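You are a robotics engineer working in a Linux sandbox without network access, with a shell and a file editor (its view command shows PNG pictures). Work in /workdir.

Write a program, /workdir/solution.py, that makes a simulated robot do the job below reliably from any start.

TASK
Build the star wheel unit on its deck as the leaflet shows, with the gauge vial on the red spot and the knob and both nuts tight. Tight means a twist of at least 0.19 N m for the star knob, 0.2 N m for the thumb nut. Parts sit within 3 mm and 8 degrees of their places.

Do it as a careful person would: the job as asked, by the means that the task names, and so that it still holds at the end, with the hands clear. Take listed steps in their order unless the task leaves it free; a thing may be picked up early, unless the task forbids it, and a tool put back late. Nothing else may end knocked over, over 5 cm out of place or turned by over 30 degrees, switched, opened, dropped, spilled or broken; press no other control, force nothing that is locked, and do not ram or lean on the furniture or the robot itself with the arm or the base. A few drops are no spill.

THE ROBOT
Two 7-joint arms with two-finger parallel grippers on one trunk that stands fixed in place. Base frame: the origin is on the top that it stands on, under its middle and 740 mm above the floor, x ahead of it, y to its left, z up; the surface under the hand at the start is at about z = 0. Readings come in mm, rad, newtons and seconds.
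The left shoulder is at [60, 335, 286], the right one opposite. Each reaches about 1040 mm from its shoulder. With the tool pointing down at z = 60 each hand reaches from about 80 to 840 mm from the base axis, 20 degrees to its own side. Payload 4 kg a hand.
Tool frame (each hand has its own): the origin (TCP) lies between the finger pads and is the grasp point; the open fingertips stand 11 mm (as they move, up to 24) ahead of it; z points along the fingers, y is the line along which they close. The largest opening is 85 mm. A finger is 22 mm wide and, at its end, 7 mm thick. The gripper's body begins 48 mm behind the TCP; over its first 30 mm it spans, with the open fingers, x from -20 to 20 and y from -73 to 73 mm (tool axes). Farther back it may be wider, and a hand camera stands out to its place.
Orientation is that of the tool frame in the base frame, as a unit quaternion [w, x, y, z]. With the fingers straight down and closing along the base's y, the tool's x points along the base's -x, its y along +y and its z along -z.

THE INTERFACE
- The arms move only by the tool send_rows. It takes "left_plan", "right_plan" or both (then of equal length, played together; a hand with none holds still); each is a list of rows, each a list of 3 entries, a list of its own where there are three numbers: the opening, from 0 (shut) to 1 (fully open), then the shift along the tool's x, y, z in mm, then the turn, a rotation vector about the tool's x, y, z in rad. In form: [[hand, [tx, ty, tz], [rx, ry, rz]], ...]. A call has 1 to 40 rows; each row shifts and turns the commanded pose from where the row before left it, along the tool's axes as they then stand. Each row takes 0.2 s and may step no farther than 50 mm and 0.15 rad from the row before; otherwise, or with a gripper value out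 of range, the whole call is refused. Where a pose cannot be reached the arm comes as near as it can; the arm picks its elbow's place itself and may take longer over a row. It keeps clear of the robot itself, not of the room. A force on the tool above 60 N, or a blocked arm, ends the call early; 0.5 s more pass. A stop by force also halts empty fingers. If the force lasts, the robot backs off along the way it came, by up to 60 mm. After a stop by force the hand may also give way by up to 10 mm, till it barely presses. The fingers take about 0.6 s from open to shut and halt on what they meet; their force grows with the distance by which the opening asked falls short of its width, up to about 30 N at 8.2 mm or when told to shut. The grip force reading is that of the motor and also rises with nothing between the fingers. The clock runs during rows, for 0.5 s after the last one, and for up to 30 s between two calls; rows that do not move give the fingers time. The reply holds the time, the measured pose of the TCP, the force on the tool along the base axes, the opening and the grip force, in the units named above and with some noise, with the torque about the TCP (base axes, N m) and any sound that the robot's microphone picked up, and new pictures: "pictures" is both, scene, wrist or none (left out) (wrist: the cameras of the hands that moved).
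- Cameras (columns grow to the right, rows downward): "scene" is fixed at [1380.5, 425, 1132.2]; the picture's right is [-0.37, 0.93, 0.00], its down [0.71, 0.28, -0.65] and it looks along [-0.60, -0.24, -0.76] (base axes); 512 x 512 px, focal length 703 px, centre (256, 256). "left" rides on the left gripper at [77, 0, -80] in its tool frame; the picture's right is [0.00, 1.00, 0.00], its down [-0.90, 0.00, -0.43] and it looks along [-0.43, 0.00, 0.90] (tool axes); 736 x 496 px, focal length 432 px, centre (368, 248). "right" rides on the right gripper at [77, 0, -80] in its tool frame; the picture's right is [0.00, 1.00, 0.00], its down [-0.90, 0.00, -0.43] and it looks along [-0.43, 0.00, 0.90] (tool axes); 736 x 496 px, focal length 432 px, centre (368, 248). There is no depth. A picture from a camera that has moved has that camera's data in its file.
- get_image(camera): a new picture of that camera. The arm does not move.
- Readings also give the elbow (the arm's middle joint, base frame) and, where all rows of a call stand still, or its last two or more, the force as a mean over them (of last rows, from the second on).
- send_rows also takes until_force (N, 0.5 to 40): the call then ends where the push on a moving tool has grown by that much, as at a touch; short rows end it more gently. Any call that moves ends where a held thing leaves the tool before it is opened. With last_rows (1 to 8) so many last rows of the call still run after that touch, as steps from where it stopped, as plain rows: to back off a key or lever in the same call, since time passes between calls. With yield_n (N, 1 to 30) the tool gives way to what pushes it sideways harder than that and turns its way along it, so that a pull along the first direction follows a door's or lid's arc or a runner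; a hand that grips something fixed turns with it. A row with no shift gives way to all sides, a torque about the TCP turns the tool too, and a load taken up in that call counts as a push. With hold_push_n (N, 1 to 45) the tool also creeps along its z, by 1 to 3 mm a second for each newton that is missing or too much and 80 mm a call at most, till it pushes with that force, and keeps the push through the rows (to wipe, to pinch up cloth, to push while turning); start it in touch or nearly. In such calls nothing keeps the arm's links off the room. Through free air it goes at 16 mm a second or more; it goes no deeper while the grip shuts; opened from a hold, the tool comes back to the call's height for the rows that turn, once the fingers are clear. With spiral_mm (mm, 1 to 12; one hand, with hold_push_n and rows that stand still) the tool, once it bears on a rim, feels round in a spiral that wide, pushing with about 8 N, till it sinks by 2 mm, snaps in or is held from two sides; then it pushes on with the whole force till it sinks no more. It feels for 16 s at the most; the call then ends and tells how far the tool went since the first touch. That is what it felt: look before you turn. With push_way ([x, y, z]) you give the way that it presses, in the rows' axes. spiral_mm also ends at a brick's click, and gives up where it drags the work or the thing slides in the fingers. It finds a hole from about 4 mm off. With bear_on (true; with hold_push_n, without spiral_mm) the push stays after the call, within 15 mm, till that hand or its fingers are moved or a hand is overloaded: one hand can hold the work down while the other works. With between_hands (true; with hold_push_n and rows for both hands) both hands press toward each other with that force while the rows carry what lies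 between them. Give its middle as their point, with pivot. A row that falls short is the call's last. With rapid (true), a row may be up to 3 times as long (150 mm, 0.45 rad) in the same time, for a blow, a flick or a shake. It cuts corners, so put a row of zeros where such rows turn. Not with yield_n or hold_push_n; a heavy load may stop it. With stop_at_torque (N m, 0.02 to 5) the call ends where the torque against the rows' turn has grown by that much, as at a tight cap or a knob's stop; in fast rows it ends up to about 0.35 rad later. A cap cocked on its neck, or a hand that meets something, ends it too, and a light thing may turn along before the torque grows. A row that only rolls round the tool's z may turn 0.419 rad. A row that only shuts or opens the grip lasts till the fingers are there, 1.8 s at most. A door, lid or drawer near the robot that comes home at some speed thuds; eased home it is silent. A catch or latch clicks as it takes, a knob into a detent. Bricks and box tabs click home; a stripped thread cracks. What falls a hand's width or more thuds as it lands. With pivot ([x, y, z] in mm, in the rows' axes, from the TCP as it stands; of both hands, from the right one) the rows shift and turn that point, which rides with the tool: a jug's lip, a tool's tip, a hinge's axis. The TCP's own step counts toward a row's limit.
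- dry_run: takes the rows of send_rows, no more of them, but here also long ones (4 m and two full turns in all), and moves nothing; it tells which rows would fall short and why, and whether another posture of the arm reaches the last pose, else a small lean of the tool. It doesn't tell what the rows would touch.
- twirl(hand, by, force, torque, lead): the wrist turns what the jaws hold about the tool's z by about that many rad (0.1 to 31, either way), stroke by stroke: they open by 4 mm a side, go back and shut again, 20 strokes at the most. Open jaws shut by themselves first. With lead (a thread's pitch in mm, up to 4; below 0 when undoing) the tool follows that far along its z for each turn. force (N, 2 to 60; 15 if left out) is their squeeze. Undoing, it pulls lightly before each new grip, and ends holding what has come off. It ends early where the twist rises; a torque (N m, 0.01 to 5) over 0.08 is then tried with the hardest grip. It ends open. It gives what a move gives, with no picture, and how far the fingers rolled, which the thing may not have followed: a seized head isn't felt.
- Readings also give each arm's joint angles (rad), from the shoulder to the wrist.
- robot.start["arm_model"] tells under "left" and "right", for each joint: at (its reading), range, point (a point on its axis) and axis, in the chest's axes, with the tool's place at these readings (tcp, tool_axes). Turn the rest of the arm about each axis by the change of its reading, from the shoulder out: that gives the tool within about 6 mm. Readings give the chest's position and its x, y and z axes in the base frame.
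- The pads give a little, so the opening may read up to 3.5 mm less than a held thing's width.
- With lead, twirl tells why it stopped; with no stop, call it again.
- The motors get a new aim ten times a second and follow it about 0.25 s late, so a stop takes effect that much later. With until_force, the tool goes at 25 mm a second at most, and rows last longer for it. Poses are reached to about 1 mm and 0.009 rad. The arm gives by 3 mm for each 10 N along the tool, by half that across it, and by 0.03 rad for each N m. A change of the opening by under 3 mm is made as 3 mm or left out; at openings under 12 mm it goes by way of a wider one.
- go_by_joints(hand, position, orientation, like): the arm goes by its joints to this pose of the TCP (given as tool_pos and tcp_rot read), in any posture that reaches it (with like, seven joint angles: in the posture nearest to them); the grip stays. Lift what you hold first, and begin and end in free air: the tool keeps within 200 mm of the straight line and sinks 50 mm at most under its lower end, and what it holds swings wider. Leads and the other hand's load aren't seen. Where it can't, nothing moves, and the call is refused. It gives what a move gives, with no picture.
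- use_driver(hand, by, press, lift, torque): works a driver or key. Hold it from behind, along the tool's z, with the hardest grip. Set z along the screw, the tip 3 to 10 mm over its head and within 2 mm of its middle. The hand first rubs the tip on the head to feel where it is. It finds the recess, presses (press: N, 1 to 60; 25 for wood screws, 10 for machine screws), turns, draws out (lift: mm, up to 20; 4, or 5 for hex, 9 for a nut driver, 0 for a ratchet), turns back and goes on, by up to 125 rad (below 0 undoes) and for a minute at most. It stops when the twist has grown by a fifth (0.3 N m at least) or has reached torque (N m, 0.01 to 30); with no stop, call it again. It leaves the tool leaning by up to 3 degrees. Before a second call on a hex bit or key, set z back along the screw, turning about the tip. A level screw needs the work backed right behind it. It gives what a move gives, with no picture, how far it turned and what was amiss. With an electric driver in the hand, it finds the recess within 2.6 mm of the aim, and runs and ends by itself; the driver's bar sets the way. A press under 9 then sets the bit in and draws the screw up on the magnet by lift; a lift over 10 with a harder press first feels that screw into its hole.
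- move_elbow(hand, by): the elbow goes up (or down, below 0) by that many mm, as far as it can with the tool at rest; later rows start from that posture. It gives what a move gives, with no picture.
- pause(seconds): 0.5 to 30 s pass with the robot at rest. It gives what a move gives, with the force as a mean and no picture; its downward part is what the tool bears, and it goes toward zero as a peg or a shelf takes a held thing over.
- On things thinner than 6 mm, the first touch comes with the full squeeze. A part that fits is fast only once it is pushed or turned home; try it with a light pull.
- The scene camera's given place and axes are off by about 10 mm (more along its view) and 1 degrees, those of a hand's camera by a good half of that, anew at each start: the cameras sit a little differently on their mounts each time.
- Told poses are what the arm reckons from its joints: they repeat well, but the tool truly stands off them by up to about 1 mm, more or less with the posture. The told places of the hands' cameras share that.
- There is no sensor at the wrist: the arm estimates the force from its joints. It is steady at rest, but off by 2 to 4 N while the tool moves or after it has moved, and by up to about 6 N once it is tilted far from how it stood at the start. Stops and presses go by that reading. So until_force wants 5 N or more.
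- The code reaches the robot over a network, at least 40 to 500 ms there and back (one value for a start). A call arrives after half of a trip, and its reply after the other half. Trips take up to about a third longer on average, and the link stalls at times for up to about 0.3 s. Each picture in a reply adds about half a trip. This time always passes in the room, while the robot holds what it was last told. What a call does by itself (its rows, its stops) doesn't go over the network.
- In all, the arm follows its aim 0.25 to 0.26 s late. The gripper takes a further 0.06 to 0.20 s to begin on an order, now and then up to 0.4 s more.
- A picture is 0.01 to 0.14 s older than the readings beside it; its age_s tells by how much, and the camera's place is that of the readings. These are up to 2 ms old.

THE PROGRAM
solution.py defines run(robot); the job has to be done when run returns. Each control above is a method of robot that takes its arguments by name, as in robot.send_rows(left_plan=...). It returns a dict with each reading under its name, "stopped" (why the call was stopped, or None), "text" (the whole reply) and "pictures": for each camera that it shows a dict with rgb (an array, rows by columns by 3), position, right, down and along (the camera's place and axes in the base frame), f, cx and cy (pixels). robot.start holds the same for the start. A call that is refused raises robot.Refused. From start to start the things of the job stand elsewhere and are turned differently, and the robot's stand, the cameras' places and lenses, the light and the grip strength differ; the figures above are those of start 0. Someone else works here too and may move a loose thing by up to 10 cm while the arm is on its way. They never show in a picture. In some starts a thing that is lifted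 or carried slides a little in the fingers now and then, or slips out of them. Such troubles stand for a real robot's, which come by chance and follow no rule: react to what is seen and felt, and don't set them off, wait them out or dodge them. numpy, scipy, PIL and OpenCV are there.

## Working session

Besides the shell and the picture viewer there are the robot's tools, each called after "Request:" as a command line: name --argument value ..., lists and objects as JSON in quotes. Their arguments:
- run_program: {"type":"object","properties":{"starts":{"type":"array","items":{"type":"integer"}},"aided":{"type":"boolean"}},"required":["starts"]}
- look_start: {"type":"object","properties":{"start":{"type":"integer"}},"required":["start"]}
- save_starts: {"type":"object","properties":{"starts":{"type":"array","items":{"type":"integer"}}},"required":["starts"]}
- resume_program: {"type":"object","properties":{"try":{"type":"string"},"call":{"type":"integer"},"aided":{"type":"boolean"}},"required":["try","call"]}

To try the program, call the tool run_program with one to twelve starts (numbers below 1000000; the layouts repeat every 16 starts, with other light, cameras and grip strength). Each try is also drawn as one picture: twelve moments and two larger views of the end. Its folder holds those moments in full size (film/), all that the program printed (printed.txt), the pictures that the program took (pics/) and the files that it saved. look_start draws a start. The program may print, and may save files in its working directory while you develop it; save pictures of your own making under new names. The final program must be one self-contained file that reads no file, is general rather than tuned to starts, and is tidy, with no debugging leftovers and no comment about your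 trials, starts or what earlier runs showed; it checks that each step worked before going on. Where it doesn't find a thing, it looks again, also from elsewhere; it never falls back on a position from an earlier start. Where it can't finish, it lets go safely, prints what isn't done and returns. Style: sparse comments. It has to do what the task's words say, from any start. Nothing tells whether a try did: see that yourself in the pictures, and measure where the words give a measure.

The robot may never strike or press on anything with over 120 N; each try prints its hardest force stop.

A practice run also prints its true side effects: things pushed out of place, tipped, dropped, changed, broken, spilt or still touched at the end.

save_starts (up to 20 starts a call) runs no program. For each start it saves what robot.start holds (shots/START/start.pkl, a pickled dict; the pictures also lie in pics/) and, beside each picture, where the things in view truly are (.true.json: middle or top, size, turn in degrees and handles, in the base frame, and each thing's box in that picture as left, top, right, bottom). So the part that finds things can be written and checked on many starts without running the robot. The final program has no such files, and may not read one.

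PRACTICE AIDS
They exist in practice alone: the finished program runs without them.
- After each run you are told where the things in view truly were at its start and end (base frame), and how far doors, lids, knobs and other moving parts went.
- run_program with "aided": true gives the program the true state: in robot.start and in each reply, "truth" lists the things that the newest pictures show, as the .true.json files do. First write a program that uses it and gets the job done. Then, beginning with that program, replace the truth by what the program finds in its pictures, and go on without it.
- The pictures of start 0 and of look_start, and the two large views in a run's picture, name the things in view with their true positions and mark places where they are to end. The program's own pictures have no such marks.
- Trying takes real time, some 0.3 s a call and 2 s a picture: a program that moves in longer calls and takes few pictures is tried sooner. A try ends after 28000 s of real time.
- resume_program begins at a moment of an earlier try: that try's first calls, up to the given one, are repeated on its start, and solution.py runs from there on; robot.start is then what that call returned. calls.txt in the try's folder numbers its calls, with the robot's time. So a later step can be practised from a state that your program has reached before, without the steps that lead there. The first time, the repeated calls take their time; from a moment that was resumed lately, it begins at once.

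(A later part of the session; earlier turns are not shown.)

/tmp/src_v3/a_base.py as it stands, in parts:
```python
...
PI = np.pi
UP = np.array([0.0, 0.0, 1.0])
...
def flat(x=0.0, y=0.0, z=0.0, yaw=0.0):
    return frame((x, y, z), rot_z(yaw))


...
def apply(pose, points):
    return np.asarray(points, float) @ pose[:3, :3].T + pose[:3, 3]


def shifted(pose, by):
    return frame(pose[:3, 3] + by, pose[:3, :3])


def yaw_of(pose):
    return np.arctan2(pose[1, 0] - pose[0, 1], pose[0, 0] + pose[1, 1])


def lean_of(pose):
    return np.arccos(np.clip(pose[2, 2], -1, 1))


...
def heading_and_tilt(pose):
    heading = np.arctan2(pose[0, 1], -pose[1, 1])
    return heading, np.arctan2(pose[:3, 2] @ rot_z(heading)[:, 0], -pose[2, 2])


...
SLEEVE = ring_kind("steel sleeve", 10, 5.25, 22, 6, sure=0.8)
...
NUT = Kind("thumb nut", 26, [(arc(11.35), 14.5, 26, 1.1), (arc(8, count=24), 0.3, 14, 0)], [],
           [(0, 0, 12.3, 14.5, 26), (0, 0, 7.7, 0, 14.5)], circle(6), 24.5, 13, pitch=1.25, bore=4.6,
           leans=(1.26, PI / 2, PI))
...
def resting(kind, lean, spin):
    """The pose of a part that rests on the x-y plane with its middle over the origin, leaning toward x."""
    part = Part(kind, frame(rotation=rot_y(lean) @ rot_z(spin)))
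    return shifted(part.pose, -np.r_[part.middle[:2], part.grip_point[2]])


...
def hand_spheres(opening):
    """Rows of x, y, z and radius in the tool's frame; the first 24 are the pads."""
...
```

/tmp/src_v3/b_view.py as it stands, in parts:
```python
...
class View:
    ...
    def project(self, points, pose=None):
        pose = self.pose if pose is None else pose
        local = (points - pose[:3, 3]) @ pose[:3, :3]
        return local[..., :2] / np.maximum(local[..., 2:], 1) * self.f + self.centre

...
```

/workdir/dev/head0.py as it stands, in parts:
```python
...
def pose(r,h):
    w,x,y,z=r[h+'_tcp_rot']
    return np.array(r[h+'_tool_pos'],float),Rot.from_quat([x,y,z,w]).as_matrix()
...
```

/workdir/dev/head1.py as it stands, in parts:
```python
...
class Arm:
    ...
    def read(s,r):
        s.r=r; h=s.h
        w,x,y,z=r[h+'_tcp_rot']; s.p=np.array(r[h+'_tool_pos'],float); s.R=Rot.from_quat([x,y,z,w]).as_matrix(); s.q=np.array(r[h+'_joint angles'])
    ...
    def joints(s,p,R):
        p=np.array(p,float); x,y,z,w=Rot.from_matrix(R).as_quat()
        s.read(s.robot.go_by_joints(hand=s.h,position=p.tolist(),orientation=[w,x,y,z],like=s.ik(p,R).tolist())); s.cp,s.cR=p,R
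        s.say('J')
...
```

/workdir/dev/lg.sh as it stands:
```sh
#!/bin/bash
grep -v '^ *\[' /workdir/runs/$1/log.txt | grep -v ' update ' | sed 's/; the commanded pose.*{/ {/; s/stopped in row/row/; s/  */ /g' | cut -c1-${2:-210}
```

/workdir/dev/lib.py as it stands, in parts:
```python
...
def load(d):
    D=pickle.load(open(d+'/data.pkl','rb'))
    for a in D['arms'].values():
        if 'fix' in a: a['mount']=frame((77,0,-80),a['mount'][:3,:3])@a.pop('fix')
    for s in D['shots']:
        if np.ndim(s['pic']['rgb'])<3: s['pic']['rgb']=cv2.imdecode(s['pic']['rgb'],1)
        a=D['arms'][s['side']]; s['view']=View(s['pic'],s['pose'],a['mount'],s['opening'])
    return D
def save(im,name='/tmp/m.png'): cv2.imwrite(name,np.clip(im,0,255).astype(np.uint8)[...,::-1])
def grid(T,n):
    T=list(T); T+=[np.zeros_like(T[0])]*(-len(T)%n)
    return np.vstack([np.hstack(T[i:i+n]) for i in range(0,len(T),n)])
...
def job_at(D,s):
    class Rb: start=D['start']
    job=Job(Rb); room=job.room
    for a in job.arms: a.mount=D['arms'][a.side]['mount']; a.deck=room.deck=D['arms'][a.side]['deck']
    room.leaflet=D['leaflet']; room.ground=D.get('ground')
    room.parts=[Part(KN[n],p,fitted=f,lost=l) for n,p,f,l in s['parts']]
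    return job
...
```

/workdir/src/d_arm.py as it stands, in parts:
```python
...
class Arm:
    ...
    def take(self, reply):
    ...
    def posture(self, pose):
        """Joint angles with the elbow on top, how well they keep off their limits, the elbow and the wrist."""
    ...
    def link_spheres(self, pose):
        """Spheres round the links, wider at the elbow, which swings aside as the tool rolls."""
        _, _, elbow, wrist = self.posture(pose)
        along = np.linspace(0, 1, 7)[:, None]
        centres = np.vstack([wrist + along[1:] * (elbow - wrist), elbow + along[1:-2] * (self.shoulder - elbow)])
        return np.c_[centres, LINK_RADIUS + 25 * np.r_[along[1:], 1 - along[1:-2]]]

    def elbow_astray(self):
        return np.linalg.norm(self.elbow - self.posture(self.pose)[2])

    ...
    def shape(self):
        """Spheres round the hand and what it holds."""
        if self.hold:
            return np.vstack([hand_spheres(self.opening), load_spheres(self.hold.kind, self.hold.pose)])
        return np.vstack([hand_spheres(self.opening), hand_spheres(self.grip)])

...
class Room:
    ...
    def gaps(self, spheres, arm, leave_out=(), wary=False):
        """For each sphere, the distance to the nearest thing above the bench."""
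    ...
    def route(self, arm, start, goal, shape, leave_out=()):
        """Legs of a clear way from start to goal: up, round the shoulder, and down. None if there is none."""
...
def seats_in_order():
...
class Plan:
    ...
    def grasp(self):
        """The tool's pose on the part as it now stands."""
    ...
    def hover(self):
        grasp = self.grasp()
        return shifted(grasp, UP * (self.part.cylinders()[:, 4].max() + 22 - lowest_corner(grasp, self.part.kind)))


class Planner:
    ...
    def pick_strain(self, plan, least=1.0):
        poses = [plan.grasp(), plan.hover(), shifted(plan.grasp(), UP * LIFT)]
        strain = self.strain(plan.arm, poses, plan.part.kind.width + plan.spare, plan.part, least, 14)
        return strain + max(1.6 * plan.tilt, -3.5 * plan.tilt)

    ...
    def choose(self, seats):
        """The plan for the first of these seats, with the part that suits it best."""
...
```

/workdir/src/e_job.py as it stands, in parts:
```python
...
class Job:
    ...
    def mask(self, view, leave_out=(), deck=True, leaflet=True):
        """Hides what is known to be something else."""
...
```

```bash
cd /workdir && cat > dev/lg2.sh <<'E'
#!/bin/bash
/workdir/dev/lg.sh $1 400 | grep -v 'close_look\|check_hold\|STOP\| fetch \| seek \| lower \|seek:' | sed 's/change \[[^]]*\] \[[^]]*\]//; s/open .* at / at /; s/ TRUE [^>]*->/ ->/; s/\.[0-9][0-9]* \([-0-9 ]*\)\.[0-9]* *\([0-9]*\)\.[0-9 ]*\]/ \1 \2]/g; s/\.0,/,/g; s/thumb //g; s/star //g; s/steel //g; s/red gauge //g' | cut -c1-${2:-170} | uniq -f2 | head -${3:-70}
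E
chmod +x dev/lg2.sh; for s in 72 66; do echo "--- $s"; dev/lg2.sh 029_start$s; done
```

```text
--- 72
 161.9 #60 take_stock -> wheel 0.88 wheel 0.75 guide 0.94 vial 0.73 collar 0.83 knob 0.77 disc 0.84 spacer 0.70 sleeve 0.92 sleeve 0.89 nut 0.89 nut 0.86
 161.9 #60 choose -> left nut head -1.04 tilt 0.00 spare 16 cost 0.00 
 221.8 #77 === DROPPED nut
 254.5 #90 inspect nut [453 -32 11] -30 s0.58 LEAN72 -> nut [452 -31 11] -30 s0.69 LEAN72 TRUE [453, -32, 12.0] yaw 146.0 tilt 72 
 254.5 #90 choose !! no hand can stand the nut up
 254.5 #90 === TROUBLE no hand can stand the nut up
 254.5 #90 choose -> right nut head 0.09 tilt 0.00 spare 16 cost 0.00 
 298.3 #110 === DROPPED nut
 380.4 #148 travel !! the left hand found no clear way
 409.6 #160 inspect nut [306 291 11] 70 s0.69 LEAN72 -> nut [306 291 11] 70 s0.71 LEAN72 TRUE [306, 291, 12.0] yaw -16.0 tilt 72 
 409.6 #160 choose -> left nut head 1.22 tilt -0.26 spare 16 cost 3.46 RELAY 
 494.2 #205 inspect nut [ 369 -188 13] -0 s0.89 -> nut [ 369 -189 13] -0 s0.92 TRUE [370, -189, 13.0] yaw 137.0 tilt 0 
 494.2 #205 === UPRIGHT
 494.2 #205 choose -> right knob head -0.01 tilt 0.00 spare 16 cost 0.00 
 499.1 #207 retry the knob is not where it was
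 515.5 #215 inspect knob [ 480 -344 14] 6 s0.82 -> knob [ 479 -345 14] 6 s0.80 TRUE [480, -345, 14.0] yaw -110.0 tilt 0 
 515.5 #215 choose -> right knob head 0.11 tilt 0.00 spare 16 cost 0.00 
 554.5 #236 === DROPPED knob
 586.7 #247 inspect knob [335 354 23] -90 s0.59 LEAN90 -> knob [334 356 23] -90 s0.59 LEAN90 TRUE [334, 354, 23.0] yaw 3.0 tilt 90 
 586.7 #247 choose -> right knob head 1.57 tilt 0.65 spare 16 cost 2.16 RELAY 
 672.0 #288 inspect knob [ 490 -269 14] 7 s0.78 -> knob [ 491 -269 14] 7 s0.80 TRUE [491, -269, 14.0] yaw 149.0 tilt 0 
 672.0 #288 === UPRIGHT
 672.0 #288 choose -> left sleeve head -1.22 tilt 0.00 spare 16 cost 0.00 
 702.0 #302 === NO DROP POSE
 702.0 #302 put_aside: left
 723.9 #312 put_aside left -> 
 723.9 #312 choose -> right knob head 0.13 tilt 0.00 spare 16 cost 0.00 
 761.9 #334 === NO DROP POSE
 761.9 #334 put_aside: right
 774.2 #341 put_aside right -> 
 774.2 #341 choose -> left clamp disc head -0.88 tilt 0.00 spare 16 cost 0.00 
 885.1 #391 travel !! the left hand found no clear way
 885.1 #391 === GAVE UP the left hand found no clear way
 885.1 #391 put_aside: left
 905.8 #401 put_aside left -> 
 905.8 #401 choose -> left sleeve head -1.09 tilt 0.00 spare 16 cost 0.00 
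 944.5 #424 === DROPPED sleeve
 968.9 #434 inspect sleeve [ 540 -279 11] 0 s0.95 -> sleeve [ 541 -278 11] 0 s0.78 TRUE [541, -279, 11.0] yaw 45.0 tilt 0 
 968.9 #434 === UPRIGHT
--- 66
 157.3 #81 take_stock -> wheel 0.88 wheel 0.89 guide 0.98 vial 0.81 collar 0.93 knob 0.83 disc 0.79 spacer 0.78 sleeve 0.95 sleeve 0.92 nut 0.88 nut 0.86
 157.3 #81 choose -> left knob head -0.96 tilt 0.00 spare 16 cost 0.00 
 190.4 #83 retry the knob is not where it was
 200.7 #89 inspect knob [271 21 14] 24 s0.85 -> knob [270 21 14] 24 s0.85 TRUE [270, 21, 14.0] yaw 114.0 tilt 0 
 200.7 #89 choose -> left knob head -0.03 tilt 0.00 spare 16 cost 0.09 
 228.9 #110 SOUND ['heard: thud']
 228.9 #110 === DROPPED knob
 249.3 #120 inspect knob [ 822 -104 14] 0 s0.73 LEAN180 -> knob [ 825 -103 14] 6 s0.84 TRUE [824, -104, 19.0] yaw 19.0 tilt 165 
 249.3 #120 === UPRIGHT
 249.3 #120 choose -> left nut head -0.20 tilt 0.00 spare 16 cost 0.00 
 277.1 #139 === DROPPED nut
 287.6 #145 inspect nut [839 -20 13] 0 s0.82 -> nut [842 -22 13] 0 s0.80 LEAN180 TRUE [842, -23, 13.0] yaw 107.0 tilt 180 
 287.6 #145 choose -> left nut head -1.05 tilt 0.78 spare 16 cost 1.60 RELAY 
 341.5 #179 inspect nut [562 220 13] -60 s0.65 LEAN90 -> nut [562 220 13] -60 s0.66 LEAN90 TRUE [561, 219, 12.0] yaw -150.0 tilt 90 
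 341.5 #179 choose -> left nut head -1.05 tilt -0.52 spare 16 cost 2.25 RELAY 
 395.3 #216 inspect nut [802 20 13] -0 s0.98 -> nut [802 20 13] -0 s0.88 TRUE [802, 20, 13.0] yaw -136.0 tilt 0 
 395.3 #216 === UPRIGHT
 395.3 #216 choose -> left sleeve head -0.69 tilt 0.00 spare 16 cost 0.20 
 426.5 #235 === DROPPED sleeve
 459.3 #253 inspect sleeve [ 612 -190 10] 10 s0.73 LEAN90 -> sleeve [ 612 -190 10] 0 s0.76 LEAN90 TRUE [612, -190, 10.0] yaw 94.0 tilt 90 
 459.3 #253 choose !! no hand can stand the sleeve up
 459.3 #253 === TROUBLE no hand can stand the sleeve up
 459.3 #253 choose -> right knob head 0.10 tilt 0.50 spare 16 cost 2.07 RELAY 
 488.8 #272 === DROPPED knob
 511.3 #283 inspect knob [363 131 14] 16 s0.77 -> knob [362 130 14] 0 s0.78 LEAN180 TRUE [361, 130, 14.0] yaw 79.0 tilt 180 
 511.3 #283 choose -> right knob head 1.05 tilt -0.39 spare 16 cost 1.85 RELAY 
 591.0 #329 inspect knob [560 224 23] -10 s0.59 LEAN90 -> knob [564 222 14] 0 s0.56 TRUE [561, 223, 23.0] yaw 75.0 tilt 90 
 603.1 #335 inspect knob [607 166 19] -90 s0.45 LEAN54 -> knob [605 164 19] -90 s0.27 LEAN54 TRUE [561, 223, 23.0] yaw 75.0 tilt 90 
 655.7 #367 travel !! the left hand found no clear way
 668.6 #376 === UPRIGHT
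 668.6 #376 choose -> left sleeve head -1.10 tilt 0.00 spare 16 cost 0.02 
 764.7 #431 travel !! the left hand found no clear way
 764.7 #431 === GAVE UP the left hand found no clear way
 764.7 #431 put_aside: left
 778.9 #441 put_aside left -> 
 778.9 #441 choose -> left nut head -0.79 tilt 0.00 spare 16 cost 0.00 
 808.4 #465 === DROPPED nut
 842.0 #487 inspect nut [ 614 -188 13] 10 s0.55 LEAN90 -> nut [ 614 -191 12] 0 s0.62 LEAN72 TRUE [678, -120, 12.0] yaw 7.0 tilt 72 
 842.0 #487 choose !! no hand can stand the nut up
 842.0 #487 === TROUBLE no hand can stand the nut up
 842.0 #487 choose -> left clamp disc head -1.56 tilt 0.00 spare 16 cost 0.06 
 914.7 #526 travel !! the left hand found no clear way
 914.7 #526 retry the left hand found no clear way
 914.7 #526 choose -> left clamp disc head -1.56 tilt 0.00 spare 16 cost 0.06 
 975.2 #558 travel !! the left hand found no clear way
 975.2 #558 retry the left hand found no clear way
 975.2 #558 choose -> left clamp disc head -1.56 tilt 0.00 spare 16 cost 0.06 
1034.7 #590 travel !! the left hand found no clear way
1034.7 #590 retry the left hand found no clear way
```

```bash
cd /workdir && cat > dev/t_route.py <<'E'
exec(open('/workdir/dev/lib.py').read())
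def state(d,call):
    D=pickle.load(open('/workdir/runs/'+d+'/data.pkl','rb'))
    s=[s for s in D['shots'] if s['call']<=call][-1]
    job=job_at(D,s)
    for c,n,k,r in D['trace']:
        if c==call:
            for a in job.arms: a.take(r); a.goal=a.pose; a.grip=a.opening
    return D,s,job
def explain(job,arm,pose,shape,leave=()):
    room=job.room; j,sl,_,_=arm.posture(pose); c=apply(pose,shape[:,:3]); g=room.gaps(np.c_[c,shape[:,3]],arm,leave); l=room.gaps(arm.link_spheres(pose),arm,leave)
    return '%s ht %s slack %.2f j %s hand %.0f@%s links %.0f@%s'%(pose[:3,3].round(),np.round(heading_and_tilt(pose),2),sl,j,g.min(),c[g.argmin()].round(),l.min(),arm.link_spheres(pose)[l.argmin()].round())
E
cat > /tmp/t.py <<'E'
exec(open('/workdir/dev/t_route.py').read())
D,s,job=state('029_start66',526); arm=job.arms[0]; room=job.room
for p in room.parts: print(p.kind.name,p.middle,p.lost,round(lean_of(p.pose),2))
print(room.deck[:3,3],room.leaflet[:3,3])
plan=job.planner.choose(seats_in_order()[8]); print(plan.arm.side,plan.heading,plan.tilt)
arm.grip=58
g=plan.hover()
print(explain(job,arm,arm.pose,arm.shape()))
for z in range(0,400,40): print(explain(job,arm,shifted(g,UP*z),arm.shape()))
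t=time.time(); print(room.route(arm,arm.goal,g,arm.shape()) is None,time.time()-t)
E
python3 /tmp/t.py
```

```text
blue star wheel [905.65 -92.41  11.86] False 0.0
white star wheel [894.66 132.27  11.87] False 0.0
curved guide [ 267.35 -194.29    6.96] False 0.0
red gauge vial [778.15 128.08  39.37] False 0.0
bronze collar [345.88 273.2    5.88] False 0.0
star knob [564.27 222.59  14.95] False 0.0
clamp disc [ 514.12 -113.66    5.83] False 0.0
black spacer [657.09 161.45   7.93] False 0.0
steel sleeve [400.93 -59.53  10.71] False 0.0
thumb nut [802.54  20.63  13.95] False 0.0
thumb nut [ 614.8  -188.56   13.25] True 1.57
[600.49   0.47  12.95] [ 607.   -203.52    0.95]
left 4.724041283310142 0
[529. 330. 451.] ht [-0.   0.3] slack 0.14 j [-0.    0.16  0.    1.26 -0.    1.42  0.  ] hand 406@[527. 298. 434.] links 124@[ 82. 330. 424.  60.]
[ 514. -114.   55.] ht [-1.56  0.  ] slack 0.84 j [0.77 1.01 0.   1.04 0.   1.09 0.79] hand 27@[ 547. -113.   39.] links 77@[145. 247. 361.  60.]
[ 514. -114.   95.] ht [-1.56  0.  ] slack 0.78 j [0.77 0.96 0.   1.01 0.   1.17 0.79] hand 66@[ 547. -113.   79.] links 81@[142. 250. 366.  60.]
[ 514. -114.  135.] ht [-1.56  0.  ] slack 0.69 j [0.77 0.92 0.   0.96 0.   1.26 0.79] hand 51@[ 514. -114.  445.] links 82@[478. -79. 461.  56.]
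[ 514. -114.  175.] ht [-1.56  0.  ] slack 0.59 j [0.77 0.89 0.   0.89 0.   1.36 0.79] hand 41@[ 514. -114.  485.] links 78@[477. -78. 496.  56.]
[ 514. -114.  215.] ht [-1.56  0.  ] slack 0.46 j [0.77 0.87 0.   0.8  0.   1.47 0.79] hand 41@[ 514. -114.  525.] links 81@[477. -77. 530.  56.]
[ 514. -114.  255.] ht [-1.56  0.  ] slack 0.30 j [0.77 0.87 0.   0.68 0.   1.59 0.79] hand 36@[ 539. -175.  415.] links 85@[477. -77. 564.  56.]
[ 514. -114.  295.] ht [-1.56  0.  ] slack 0.13 j [0.77 0.88 0.   0.52 0.   1.74 0.79] hand 21@[ 491. -176.  455.] links 86@[137. 254. 375.  60.]
[ 514. -114.  335.] ht [-1.56  0.  ] slack -0.05 j [0.77 0.95 0.   0.25 0.   1.94 0.79] hand 9@[ 491. -176.  495.] links 82@[141. 250. 368.  60.]
[ 514. -114.  375.] ht [-1.56  0.  ] slack -0.26 j [0.77 1.01 0.   0.   0.   2.13 0.79] hand -6@[ 515. -196.  478.] links 77@[145. 247. 360.  60.]
[ 514. -114.  415.] ht [-1.56  0.  ] slack -0.48 j [0.77 0.97 0.   0.   0.   2.18 0.79] hand -10@[ 515. -196.  518.] links 80@[142. 249. 366.  60.]
False 0.09104275703430176
```

```bash
cd /workdir && dev/lg.sh 029_start66 250 | awk '$1>840 && $1<916'; dev/lg.sh 029_start72 250 | awk '$1>774 && $1<886'; cat > /tmp/t.py <<'E'
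exec(open('/workdir/dev/t_route.py').read())
D,s,job=state('029_start66',526); arm=job.arms[0]
for c,n,k,r in D['trace']:
    if 486<=c<=505:
        arm.take(r); print(c,n,len(k.get('left_plan',[])),len(k.get('right_plan',[])),arm.pose[:3,3].round(),np.round(heading_and_tilt(arm.pose),2),arm.posture(arm.pose)[0],arm.joints,r['stopped'],'%.0f'%arm.elbow_astray())
E
python3 /tmp/t.py
```

```text
 842.0 #487 inspect thumb nut [ 614.8 -188.56 13.25] 10 s0.55 LEAN90 TRUE [678.0, -120.0, 12.0] yaw 7.0 tilt 72 -> thumb nut [ 614.6 -191.45 12.26] 0 s0.62 LEAN72 TRUE [678.0, -120.0, 12.0] yaw 7.0 tilt 72 
 842.0 #487 seek thumb nut [ 614.6 -191.45 12.26] 0 LEAN72 TRUE [678.0, -120.0, 12.0] yaw 7.0 tilt 72 -> 
 842.0 #487 choose !! no hand can stand the thumb nut up
 842.0 #487 === TROUBLE no hand can stand the thumb nut up
 842.0 #487 choose -> left clamp disc head -1.56 tilt 0.00 spare 16 cost 0.06 
 914.7 #526 travel !! the left hand found no clear way
 914.7 #526 fetch !! the left hand found no clear way
 914.7 #526 retry the left hand found no clear way
 914.7 #526 choose -> left clamp disc head -1.56 tilt 0.00 spare 16 cost 0.06 
 774.2 #341 put_aside right -> 
 774.2 #341 choose -> left clamp disc head -0.88 tilt 0.00 spare 16 cost 0.00 
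 786.6 #344 close_look left clamp disc [ 446.94 -138.31 5.05] 0 TRUE [446.0, -138.0, 5.0] yaw 4.0 tilt 0 -> 1.31 
 792.4 #349 close_look left clamp disc [ 446.87 -138.28 5.04] 0 TRUE [446.0, -138.0, 5.0] yaw 4.0 tilt 0 -> 0.08 
 805.7 #358 fetch left clamp disc head -0.88 tilt 0.00 spare 16 cost 0.00 -> open 41.4 grip 31 f [ 1.3 -0.4 -0.8] change [0. 0. 0.] [0. 0. 0.] at [ 446.25 -137.66 44.56] TRUE [446.0, -138.0, 44.0] yaw 4.0 tilt 0
 885.1 #391 travel !! the left hand found no clear way
 885.1 #391 === GAVE UP the left hand found no clear way
 885.1 #391 put_aside: left
486 send_rows 0 3 [531. 330. 451.] [-0.   0.3] [-0.    0.16  0.    1.26 -0.01  1.42  0.01] [-0.46  0.21 -0.61  1.24 -2.99 -1.43  3.03] None 43
487 send_rows 0 1 [531. 329. 451.] [-0.   0.3] [-0.    0.16  0.    1.26 -0.01  1.42  0.01] [-0.46  0.21 -0.61  1.24 -2.99 -1.43  3.03] None 43
488 move_elbow 0 0 [531. 329. 451.] [-0.   0.3] [-0.    0.16  0.    1.26 -0.01  1.42  0.01] [-0.46  0.21 -0.61  1.24 -2.99 -1.43  3.03] None 43
489 move_elbow 0 0 [531. 329. 451.] [-0.   0.3] [-0.    0.16  0.    1.26 -0.01  1.42  0.01] [-0.46  0.21 -0.61  1.24 -2.99 -1.43  3.03] None 43
490 move_elbow 0 0 [531. 329. 451.] [-0.   0.3] [-0.    0.16  0.    1.26 -0.01  1.42  0.01] [-0.46  0.21 -0.61  1.24 -2.99 -1.43  3.03] None 43
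491 send_rows 0 5 [531. 329. 451.] [-0.   0.3] [-0.    0.16  0.    1.26 -0.01  1.42  0.01] [-0.46  0.21 -0.61  1.24 -2.99 -1.43  3.03] None 43
492 send_rows 0 4 [531. 329. 451.] [-0.   0.3] [-0.    0.16  0.    1.26 -0.01  1.42  0.01] [-0.46  0.21 -0.61  1.24 -2.99 -1.43  3.03] None 43
493 send_rows 0 4 [531. 329. 451.] [-0.   0.3] [-0.    0.16  0.    1.26 -0.01  1.42  0.01] [-0.46  0.21 -0.61  1.24 -2.99 -1.43  3.03] None 43
494 send_rows 0 3 [531. 329. 451.] [-0.01  0.3 ] [-0.    0.16  0.    1.26 -0.01  1.42  0.01] [-0.46  0.21 -0.61  1.24 -2.99 -1.43  3.03] None 43
495 send_rows 27 0 [550. -20. 149.] [-1.25  0.05] [ 0.6   0.79  0.    1.18 -0.04  1.13  0.66] [ 0.17  1.49 -1.98  1.16 -1.49 -1.92  3.06] None 324
496 send_rows 5 0 [550. -18. 160.] [-1.24  0.06] [ 0.6   0.78  0.    1.17 -0.04  1.15  0.66] [ 0.17  1.48 -2.    1.15 -1.48 -1.95  3.06] None 324
497 move_elbow 0 0 [550. -18. 160.] [-1.24  0.05] [ 0.6   0.78  0.    1.17 -0.04  1.15  0.65] [ 0.15  1.43 -1.9   1.15 -1.57 -1.87  3.06] None 310
498 move_elbow 0 0 [550. -18. 159.] [-1.24  0.06] [ 0.6   0.78  0.    1.17 -0.04  1.15  0.66] [ 0.15  1.43 -1.9   1.15 -1.57 -1.87  3.06] None 311
499 move_elbow 0 0 [550. -18. 159.] [-1.24  0.06] [ 0.6   0.78  0.    1.17 -0.04  1.15  0.66] [ 0.15  1.43 -1.9   1.15 -1.57 -1.87  3.06] None 311
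500 move_elbow 0 0 [550. -18. 160.] [-1.24  0.06] [ 0.6   0.78  0.    1.17 -0.04  1.15  0.66] [ 0.15  1.43 -1.9   1.15 -1.57 -1.87  3.06] None 311
501 move_elbow 0 0 [550. -18. 159.] [-1.24  0.06] [ 0.6   0.78  0.    1.17 -0.04  1.15  0.66] [ 0.15  1.43 -1.9   1.15 -1.57 -1.87  3.06] None 311
502 move_elbow 0 0 [550. -18. 159.] [-1.24  0.06] [ 0.6   0.78  0.    1.17 -0.04  1.15  0.66] [ 0.15  1.43 -1.9   1.15 -1.57 -1.87  3.06] None 311
503 send_rows 8 0 [547. -24. 154.] [-1.26  0.05] [ 0.61  0.79  0.    1.17 -0.04  1.14  0.66] [ 0.17  1.45 -1.93  1.15 -1.53 -1.89  3.06] None 316
504 move_elbow 0 0 [547. -24. 154.] [-1.26  0.05] [ 0.61  0.79  0.    1.17 -0.04  1.14  0.66] [ 0.16  1.44 -1.91  1.15 -1.55 -1.88  3.07] None 313
505 move_elbow 0 0 [547. -24. 154.] [-1.26  0.05] [ 0.61  0.79  0.    1.17 -0.04  1.14  0.66] [ 0.16  1.44 -1.91  1.15 -1.55 -1.88  3.07] None 313
```

```bash
cd /workdir && cat > dev/t_flip.py <<'E'
exec(open('/workdir/dev/t_route.py').read())
for d in sys.argv[1:]:
    D=pickle.load(open('/workdir/runs/'+d+'/data.pkl','rb')); job=job_at(D,D['shots'][-1]); T=D['trace']; prev={}; low=9
    for i,(c,n,k,r) in enumerate(T):
        for arm in job.arms:
            if arm.side+'_joint angles' not in r or c<8: continue
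            arm.take(r); fl=arm.joints[5]<0; low=min(low,arm.joints[5])
            if fl!=prev.get(arm.side,False):
                for c2,n2,k2,r2 in T[i-2:i+2]:
                    arm.take(r2); print(d,arm.side,c2,n2,len(k2.get(arm.side+'_plan',[])),arm.pose[:3,3].round(),np.round(heading_and_tilt(arm.pose),2),arm.posture(arm.pose)[0],arm.joints,'%.0f'%arm.elbow_astray())
                print()
            prev[arm.side]=fl
    print(d,'least nod %.2f'%low)
E
python3 dev/t_flip.py 029_start66 029_start72 029_start68 029_start77 027_start66 027_start67 027_start68 027_start72 027_start73 027_start77
```

```text
029_start66 left 232 send_rows 1 [330. 110.  31.] [-0.68  0.  ] [ 0.68  0.59  0.    2.18 -0.01  0.36  0.01] [ 0.62  0.6  -0.08  2.18  0.12  0.36 -0.11] 20
029_start66 left 233 send_rows 4 [329. 110.  71.] [-0.68  0.  ] [ 0.68  0.49  0.    2.16 -0.01  0.49  0.01] [ 0.6   0.49 -0.11  2.15  0.1   0.5  -0.09] 22
029_start66 left 234 send_rows 26 [744. -98.  86.] [-0.15  1.  ] [ 0.74  1.07  0.    1.35  1.92  0.52 -2.31] [ 1.13  1.2   0.8   1.37 -0.15 -0.04 -0.77] 155
029_start66 left 235 send_rows 1 [744. -98.  87.] [-0.15  1.  ] [ 0.74  1.07  0.    1.35  1.92  0.51 -2.31] [ 1.13  1.2   0.8   1.37 -0.15 -0.04 -0.77] 155

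029_start66 least nod -2.05
029_start72 left 74 send_rows 4 [ 367. -187.   78.] [-1.04  0.  ] [ 1.03  0.9   0.    1.2  -0.    1.04  0.01] [ 1.06  0.9   0.06  1.2  -0.05  1.04  0.04] 3
029_start72 left 75 send_rows 10 [ 480. -208.  102.] [-1.29  0.72] [ 0.76  0.8   0.    1.67 -1.5   0.34  1.91] [ 0.44  0.88 -0.52  1.65 -0.04  0.07  0.67] 109
029_start72 left 76 send_rows 4 [ 526. -210.  106.] [-1.38  1.  ] [ 0.6   0.93  0.    1.65 -1.91  0.68  2.5 ] [ 0.09  1.18 -0.92  1.63  0.21 -0.07  0.89] 215
029_start72 left 77 send_rows 1 [ 526. -210.  106.] [-1.38  0.99] [ 0.6   0.92  0.    1.65 -1.92  0.67  2.5 ] [ 0.09  1.18 -0.92  1.63  0.21 -0.07  0.89] 214

029_start72 left 421 move_elbow 0 [ 307. -139.   70.] [-1.08  0.  ] [ 1.09  0.77  0.    1.52  0.    0.85 -0.  ] [ 1.23  0.78  0.24  1.52  2.92 -0.87 -2.97] 36
029_start72 left 422 move_elbow 0 [ 307. -139.   70.] [-1.09 -0.  ] [ 1.09  0.77  0.    1.52  0.    0.85 -0.  ] [ 1.23  0.78  0.24  1.52  2.92 -0.87 -2.97] 36
029_start72 left 423 send_rows 17 [ 518. -261.   59.] [-0.63  0.8 ] [ 1.03  0.97  0.    1.52  1.93  0.3  -2.23] [ 1.18  0.98  0.26  1.53  2.15  0.14 -2.58] 47
029_start72 left 424 send_rows 1 [ 518. -261.   59.] [-0.63  0.8 ] [ 1.03  0.97  0.    1.52  1.93  0.3  -2.23] [ 1.18  0.98  0.26  1.53  2.15  0.14 -2.58] 47

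029_start72 left 423 send_rows 17 [ 518. -261.   59.] [-0.63  0.8 ] [ 1.03  0.97  0.    1.52  1.93  0.3  -2.23] [ 1.18  0.98  0.26  1.53  2.15  0.14 -2.58] 47
029_start72 left 424 send_rows 1 [ 518. -261.   59.] [-0.63  0.8 ] [ 1.03  0.97  0.    1.52  1.93  0.3  -2.23] [ 1.18  0.98  0.26  1.53  2.15  0.14 -2.58] 47
029_start72 left 425 send_rows 34 [530. 329. 453.] [0.  0.3] [ 0.    0.16  0.    1.26  0.    1.43 -0.  ] [ 0.98  0.42  1.59  1.28  2.57 -1.58 -2.67] 149
029_start72 left 426 move_elbow 0 [530. 329. 453.] [-0.   0.3] [ 0.    0.16  0.    1.25  0.    1.43 -0.  ] [ 0.85  0.25  1.16  1.28  2.84 -1.47 -2.88] 76

029_start72 least nod -2.05
029_start68 least nod 0.12
029_start77 least nod 0.07
027_start66 least nod 0.30
027_start67 least nod 0.26
027_start68 least nod 0.26
027_start72 least nod 0.32
027_start73 least nod 0.30
027_start77 least nod 0.26
```

```bash
cd /workdir && cat dev/t_right.py dev/t_plan.py; cat > /tmp/t.py <<'E'
exec(open('/workdir/dev/t_route.py').read())
for d,call,kind,lean,head,at in (('029_start72',90,NUT,1.26,-30,(452,-31)),('029_start66',253,SLEEVE,PI/2,0,(612,-190))):
    D,s,job=state(d,call); room=job.room
    p=[p for p in room.parts if p.lost][0]; p.lost=False; p.pose=flat(*at,0,np.radians(head))@resting(kind,lean,0)
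    print(d,room.deck[:3,3],np.degrees(yaw_of(room.deck)),room.leaflet[:3,3])
    for arm in job.arms:
        for h in (0,PI):
            for tilt in (-.78,-.4,0,.4,.78):
                pl=Plan(arm,p,None,np.radians(head)+h,tilt,8)
                print(arm.side,'%.1f'%job.planner.pick_strain(pl),explain(job,arm,pl.grasp(),hand_spheres(kind.width+8),[p]))
E
python3 /tmp/t.py
```

```text
exec(open('/workdir/dev/lib.py').read())
rng=np.random.default_rng(int(sys.argv[1]))
for d in sorted(glob.glob('/workdir/runs/01[156]_*'))[int(sys.argv[1]):int(sys.argv[2])]:
    D=pickle.load(open(d+'/data.pkl','rb')); n=int(d.split('start')[1])
    D.setdefault('start',pickle.load(open(f'/workdir/shots/{n%16}/start.pkl','rb')))
    job=job_at(D,dict(parts=[])); room=job.room
    room.parts=[from_truth(t) for t in D['truth'] if t['name'] in KN]
    room.ground=cv2.convexHull(np.array([p.grip_point[:2] for p in room.parts],np.float32))
    out=[]; t0=time.time()
    for seats in seats_in_order():
        for i in range(len(seats)):
            kind=seats[0].kind
            if kind in (NUT,SLEEVE,KNOB,VIAL):
                p=[q for q in room.parts if q.kind is kind and not q.fitted][0]; keep=p.pose
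                for lean in kind.leans:
                    for _ in range(50):
                        p.pose=flat(*(keep[:2,3]+rng.normal(0,25,2)),0,rng.uniform(0,7))@resting(kind,lean,0)
                        if room.gaps(load_spheres(kind,p.pose),None,[p]).min()>3: break
                    s='%s%.0f'%(kind.name.split()[-1][:3],np.degrees(lean))
                    for _ in range(3):
                        try: b=job.planner.righting(p)
                        except Trouble: s+=':NONE'; break
                        t2=heading_and_tilt(b.target@inverse(p.pose)@b.grasp())[1]
                        s+=':%s%.1f>%.1f'%(b.arm.side[0],b.tilt,t2); p.pose=b.target
                        if p.upright: break
                    out.append(s)
                p.pose=keep
            for _ in range(3):
                b=job.planner.choose(seats[i:])
                b.part.pose=b.target; b.part.fitted=not b.seat.on_bench
                if b.part.fitted: break
    print(n%16,' '.join(out),'%.0fs'%(time.time()-t0),flush=True)
exec(open('/workdir/dev/lib.py').read())
for d in sorted(glob.glob('/workdir/runs/01[156]_*'))[int(sys.argv[1]):int(sys.argv[2])]:
    D=pickle.load(open(d+'/data.pkl','rb')); n=int(d.split('start')[1])
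    D.setdefault('start',pickle.load(open(f'/workdir/shots/{n%16}/start.pkl','rb')))
    job=job_at(D,dict(parts=[])); room=job.room
    room.parts=[from_truth(t) for t in D['truth'] if t['name'] in KN]
    room.ground=cv2.convexHull(np.array([p.grip_point[:2] for p in room.parts],np.float32))
    out=[]; t0=time.time()
    for seats in seats_in_order():
        for i in range(len(seats)):
            for _ in range(3):
                try: b=job.planner.choose(seats[i:])
                except (Trouble,IndexError) as e: out.append('NONE '+seats[0].kind.name); break
                out.append('%s%s:%s%.1f/%.1f%s'%('RELAY-'*b.seat.on_bench,b.part.kind.name.split()[-1][:3],b.arm.side[0],b.tilt,b.cost,'!'*(b.spare<16)))
                b.part.pose=b.target; b.part.fitted=not b.seat.on_bench
                if b.part.fitted: break
    print(n%16,' '.join(out),'%.0fs'%(time.time()-t0),flush=True)
029_start72 [350.4   50.13  12.15] -179.98359434950336 [542.4   50.19   0.15]
left inf [472. -42.  27.] ht [-0.52 -0.78] slack -0.46 j [ 0.68  1.62  0.    0.   -0.14  2.29 -0.2 ] hand -39@[ 660. -151.  248.] links 1@[ 615. -115.  250.   56.]
left inf [468. -40.  32.] ht [-0.52 -0.4 ] slack 0.43 j [ 0.7   1.16  0.    0.86 -0.07  1.52 -0.16] hand -5@[568. -98.  95.] links 67@[159. 247. 342.  60.]
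left inf [462. -37.  33.] ht [-0.52  0.  ] slack 0.62 j [ 0.74  0.86  0.    1.48  0.    0.8  -0.22] hand -0@[472. -20.  13.] links 87@[138. 259. 378.  60.]
left inf [454. -32.  31.] ht [-0.52  0.4 ] slack -0.05 j [ 0.81  0.73  0.    1.96  1.01  0.13 -1.27] hand -1@[471. -19.  13.] links 96@[125. 262. 390.  60.]
left inf [447. -28.  27.] ht [-0.52  0.78] slack -0.77 j [ 0.9   0.86  0.    2.28  2.77  0.78 -3.14] hand -8@[350.  28.  78.] links 87@[126. 247. 378.  60.]
left inf [447. -28.  27.] ht [ 2.62 -0.78] slack -0.77 j [0.9  0.86 0.   2.28 2.77 0.78 0.  ] hand -14@[334.  37.  42.] links 87@[126. 247. 378.  60.]
left inf [454. -32.  31.] ht [ 2.62 -0.4 ] slack -0.05 j [0.81 0.73 0.   1.96 1.01 0.13 1.87] hand -4@[354.  25.  94.] links 96@[125. 262. 390.  60.]
left inf [462. -37.  33.] ht [2.62 0.  ] slack -0.33 j [0.74 0.86 0.   1.48 0.   0.8  2.93] hand -0@[479. -24.  13.] links 87@[138. 259. 378.  60.]
left inf [468. -40.  32.] ht [2.62 0.4 ] slack -0.38 j [ 0.7   1.16  0.    0.86 -0.07  1.52  2.98] hand -3@[477. -23.  10.] links 67@[159. 247. 342.  60.]
left inf [472. -42.  27.] ht [2.62 0.78] slack -0.46 j [ 0.68  1.62  0.    0.   -0.14  2.29  2.94] hand -39@[ 660. -151.  248.] links 1@[ 615. -115.  250.   56.]
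right inf [472. -42.  27.] ht [-0.52 -0.78] slack 0.47 j [ 0.29  1.17  0.    1.11 -0.54  1.48 -0.59] hand -39@[ 660. -151.  248.] links 10@[ 622. -163.  281.   56.]
right inf [468. -40.  32.] ht [-0.52 -0.4 ] slack 0.88 j [ 0.42  0.93  0.    1.42 -0.37  1.07 -0.72] hand -5@[568. -98.  95.] links 83@[ 163. -284.  370.   60.]
right inf [462. -37.  33.] ht [-0.52  0.  ] slack 0.51 j [ 0.63  0.78  0.    1.67 -0.    0.69 -1.15] hand -0@[472. -20.  13.] links 92@[ 140. -272.  385.   60.]
right inf [454. -32.  31.] ht [-0.52  0.4 ] slack 0.43 j [ 0.89  0.78  0.    1.81  0.73  0.61 -2.03] hand -1@[471. -19.  13.] links 92@[ 122. -253.  385.   60.]
right inf [447. -28.  27.] ht [-0.52  0.78] slack -0.03 j [ 1.12  0.93  0.    1.82  1.15  0.88 -2.63] hand -8@[350.  28.  78.] links 50@[182. -77. 496.  73.]
right inf [447. -28.  27.] ht [ 2.62 -0.78] slack 0.62 j [1.12 0.93 0.   1.82 1.15 0.88 0.51] hand -14@[334.  37.  42.] links 50@[182. -77. 496.  73.]
right inf [454. -32.  31.] ht [ 2.62 -0.4 ] slack 0.43 j [0.89 0.78 0.   1.81 0.73 0.61 1.11] hand -4@[354.  25.  94.] links 92@[ 122. -253.  385.   60.]
right inf [462. -37.  33.] ht [2.62 0.  ] slack 0.51 j [ 0.63  0.78  0.    1.67 -0.    0.69  1.99] hand -0@[479. -24.  13.] links 92@[ 140. -272.  385.   60.]
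right inf [468. -40.  32.] ht [2.62 0.4 ] slack 0.18 j [ 0.42  0.93  0.    1.42 -0.37  1.07  2.42] hand -3@[477. -23.  10.] links 83@[ 163. -284.  370.   60.]
right inf [472. -42.  27.] ht [2.62 0.78] slack 0.05 j [ 0.29  1.17  0.    1.11 -0.54  1.48  2.55] hand -39@[ 660. -151.  248.] links 10@[ 622. -163.  281.   56.]
029_start66 [600.49   0.47  12.95] 90.14526280126745 [ 607.   -203.52    0.95]
left inf [ 632. -190.   27.] ht [ 0.   -0.78] slack -2.22 j [ 0.58  1.61  0.    0.   -0.48  2.16 -0.72] hand -15@[ 656. -230.   41.] links 36@[177. 253. 280.  60.]
left inf [ 627. -190.   29.] ht [ 0.  -0.4] slack -1.38 j [ 0.65  1.54  0.    0.   -0.25  1.92 -0.7 ] hand -11@[ 644. -230.   51.] links 41@[172. 246. 290.  60.]
left inf [ 618. -190.   28.] ht [0. 0.] slack -0.41 j [ 0.75  1.5   0.    0.    0.    1.64 -0.75] hand -10@[ 611. -230.   55.] links 44@[162. 235. 295.  60.]
left inf [ 608. -190.   29.] ht [0.  0.4] slack 0.50 j [ 0.88  1.18  0.    0.83  0.39  0.91 -1.09] hand -13@[ 591. -230.   51.] links 66@[142. 230. 340.  60.]
left inf [ 602. -190.   27.] ht [0.   0.78] slack 0.53 j [ 1.01  1.14  0.    1.18  1.15  0.71 -1.89] hand -16@[ 569. -237.   60.] links 68@[127. 222. 344.  60.]
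left inf [ 602. -190.   27.] ht [ 3.14 -0.78] slack 0.53 j [1.01 1.14 0.   1.18 1.15 0.71 1.26] hand -16@[ 569. -237.   60.] links 68@[127. 222. 344.  60.]
left inf [ 608. -190.   29.] ht [ 3.14 -0.4 ] slack 0.50 j [0.88 1.18 0.   0.83 0.39 0.91 2.05] hand -13@[ 591. -230.   51.] links 66@[142. 230. 340.  60.]
left inf [ 618. -190.   28.] ht [3.14 0.  ] slack -0.41 j [0.75 1.5  0.   0.   0.   1.64 2.39] hand -10@[ 611. -230.   55.] links 44@[162. 235. 295.  60.]
left inf [ 627. -190.   29.] ht [3.14 0.4 ] slack -1.38 j [ 0.65  1.54  0.    0.   -0.25  1.92  2.45] hand -11@[ 644. -230.   51.] links 41@[172. 246. 290.  60.]
left inf [ 632. -190.   27.] ht [3.14 0.78] slack -2.22 j [ 0.58  1.61  0.    0.   -0.48  2.16  2.42] hand -15@[ 656. -230.   41.] links 36@[177. 253. 280.  60.]
right inf [ 632. -190.   27.] ht [ 0.   -0.78] slack -0.79 j [ 0.18  1.62  0.    0.   -0.16  2.29 -0.23] hand -15@[ 656. -230.   41.] links -9@[ 405. -269.  269.   73.]
right inf [ 627. -190.   29.] ht [ 0.  -0.4] slack 0.22 j [ 0.2   1.27  0.    0.61 -0.08  1.65 -0.19] hand -11@[ 644. -230.   51.] links 55@[ 323. -276.  369.   69.]
right inf [ 618. -190.   28.] ht [0. 0.] slack 0.69 j [ 0.25  0.92  0.    1.35 -0.    0.87 -0.25] hand -10@[ 611. -230.   55.] links 72@[ 168. -303.  371.   60.]
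right inf [ 608. -190.   29.] ht [0.  0.4] slack 0.00 j [ 0.32  0.77  0.    1.85  0.73  0.18 -1.02] hand -13@[ 591. -230.   51.] links 75@[ 153. -299.  386.   60.]
right inf [ 602. -190.   27.] ht [0.   0.78] slack -0.68 j [ 0.41  0.86  0.    2.17  2.68  0.68 -3.07] hand -16@[ 569. -237.   60.] links 86@[ 158. -288.  377.   60.]
right inf [ 602. -190.   27.] ht [ 3.14 -0.78] slack -0.68 j [0.41 0.86 0.   2.17 2.68 0.68 0.07] hand -16@[ 569. -237.   60.] links 86@[ 158. -288.  377.   60.]
right inf [ 608. -190.   29.] ht [ 3.14 -0.4 ] slack 0.00 j [0.32 0.77 0.   1.85 0.73 0.18 2.12] hand -13@[ 591. -230.   51.] links 75@[ 153. -299.  386.   60.]
right inf [ 618. -190.   28.] ht [3.14 0.  ] slack -0.30 j [ 0.25  0.92  0.    1.35 -0.    0.87  2.9 ] hand -10@[ 611. -230.   55.] links 72@[ 168. -303.  371.   60.]
right inf [ 627. -190.   29.] ht [3.14 0.4 ] slack -0.35 j [ 0.2   1.27  0.    0.61 -0.08  1.65  2.95] hand -11@[ 644. -230.   51.] links 55@[ 323. -276.  369.   69.]
right inf [ 632. -190.   27.] ht [3.14 0.78] slack -0.79 j [ 0.18  1.62  0.    0.   -0.16  2.29  2.91] hand -15@[ 656. -230.   41.] links -9@[ 405. -269.  269.   73.]
```

```bash
cd /workdir && cat > /tmp/t.py <<'E'
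exec(open('/workdir/dev/lib.py').read())
D=pickle.load(open('/workdir/runs/027_start67/data.pkl','rb'))
for c,n,k,r in D['trace']:
    if r.get('stopped') and 'force' not in r['stopped'] and 'twist' not in r['stopped']: print(c,r['stopped'][:150],r['left_opening'],r['right_opening'])
del D
T=[]; C=[]
for d,calls in (('029_start68',(153,208)),('029_start66',(120,283,329)),('029_start72',(215,247,288)),('028_start68',())):
    D=load('/workdir/runs/'+d)
    for call in calls:
        S=[s for s in D['shots'] if s['call']<=call][-2:]; job=job_at(D,S[0])
        t=[t for s in S for t in s['truth'] if t['name']=='star knob'][0]; c=np.array(t['centre'])
        for s in S:
            v=s['view']; p=v.project(c); T.append(cv2.resize(cv2.getRectSubPix(v.image,(130,130),tuple(map(float,p))),None,fx=2,fy=2))
        C.append((t,[job.mask(s['view']) for s in S],job.room.deck[2,3]-12))
    del D
pickle.dump([(t,[v.__dict__ for v in V],z) for t,V,z in C],open('/tmp/knobs.pkl','wb'))
print([t['tilt'] for t,_,_ in C]); save(grid(T,4))
E
python3 /tmp/t.py
```

```text
116 stopped in row 5 (right hand): the held thing left the tool; the commanded pose is now the measured one 85.3 0.0
182 stopped in row 4 (left hand): the held thing left the tool; the commanded pose is now the measured one 7.6 49.3
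425 stopped in row 4 (left hand): the held thing left the tool; the commanded pose is now the measured one 0.0 49.3
[180, 90, 165, 180, 90, 0, 90, 0]
```

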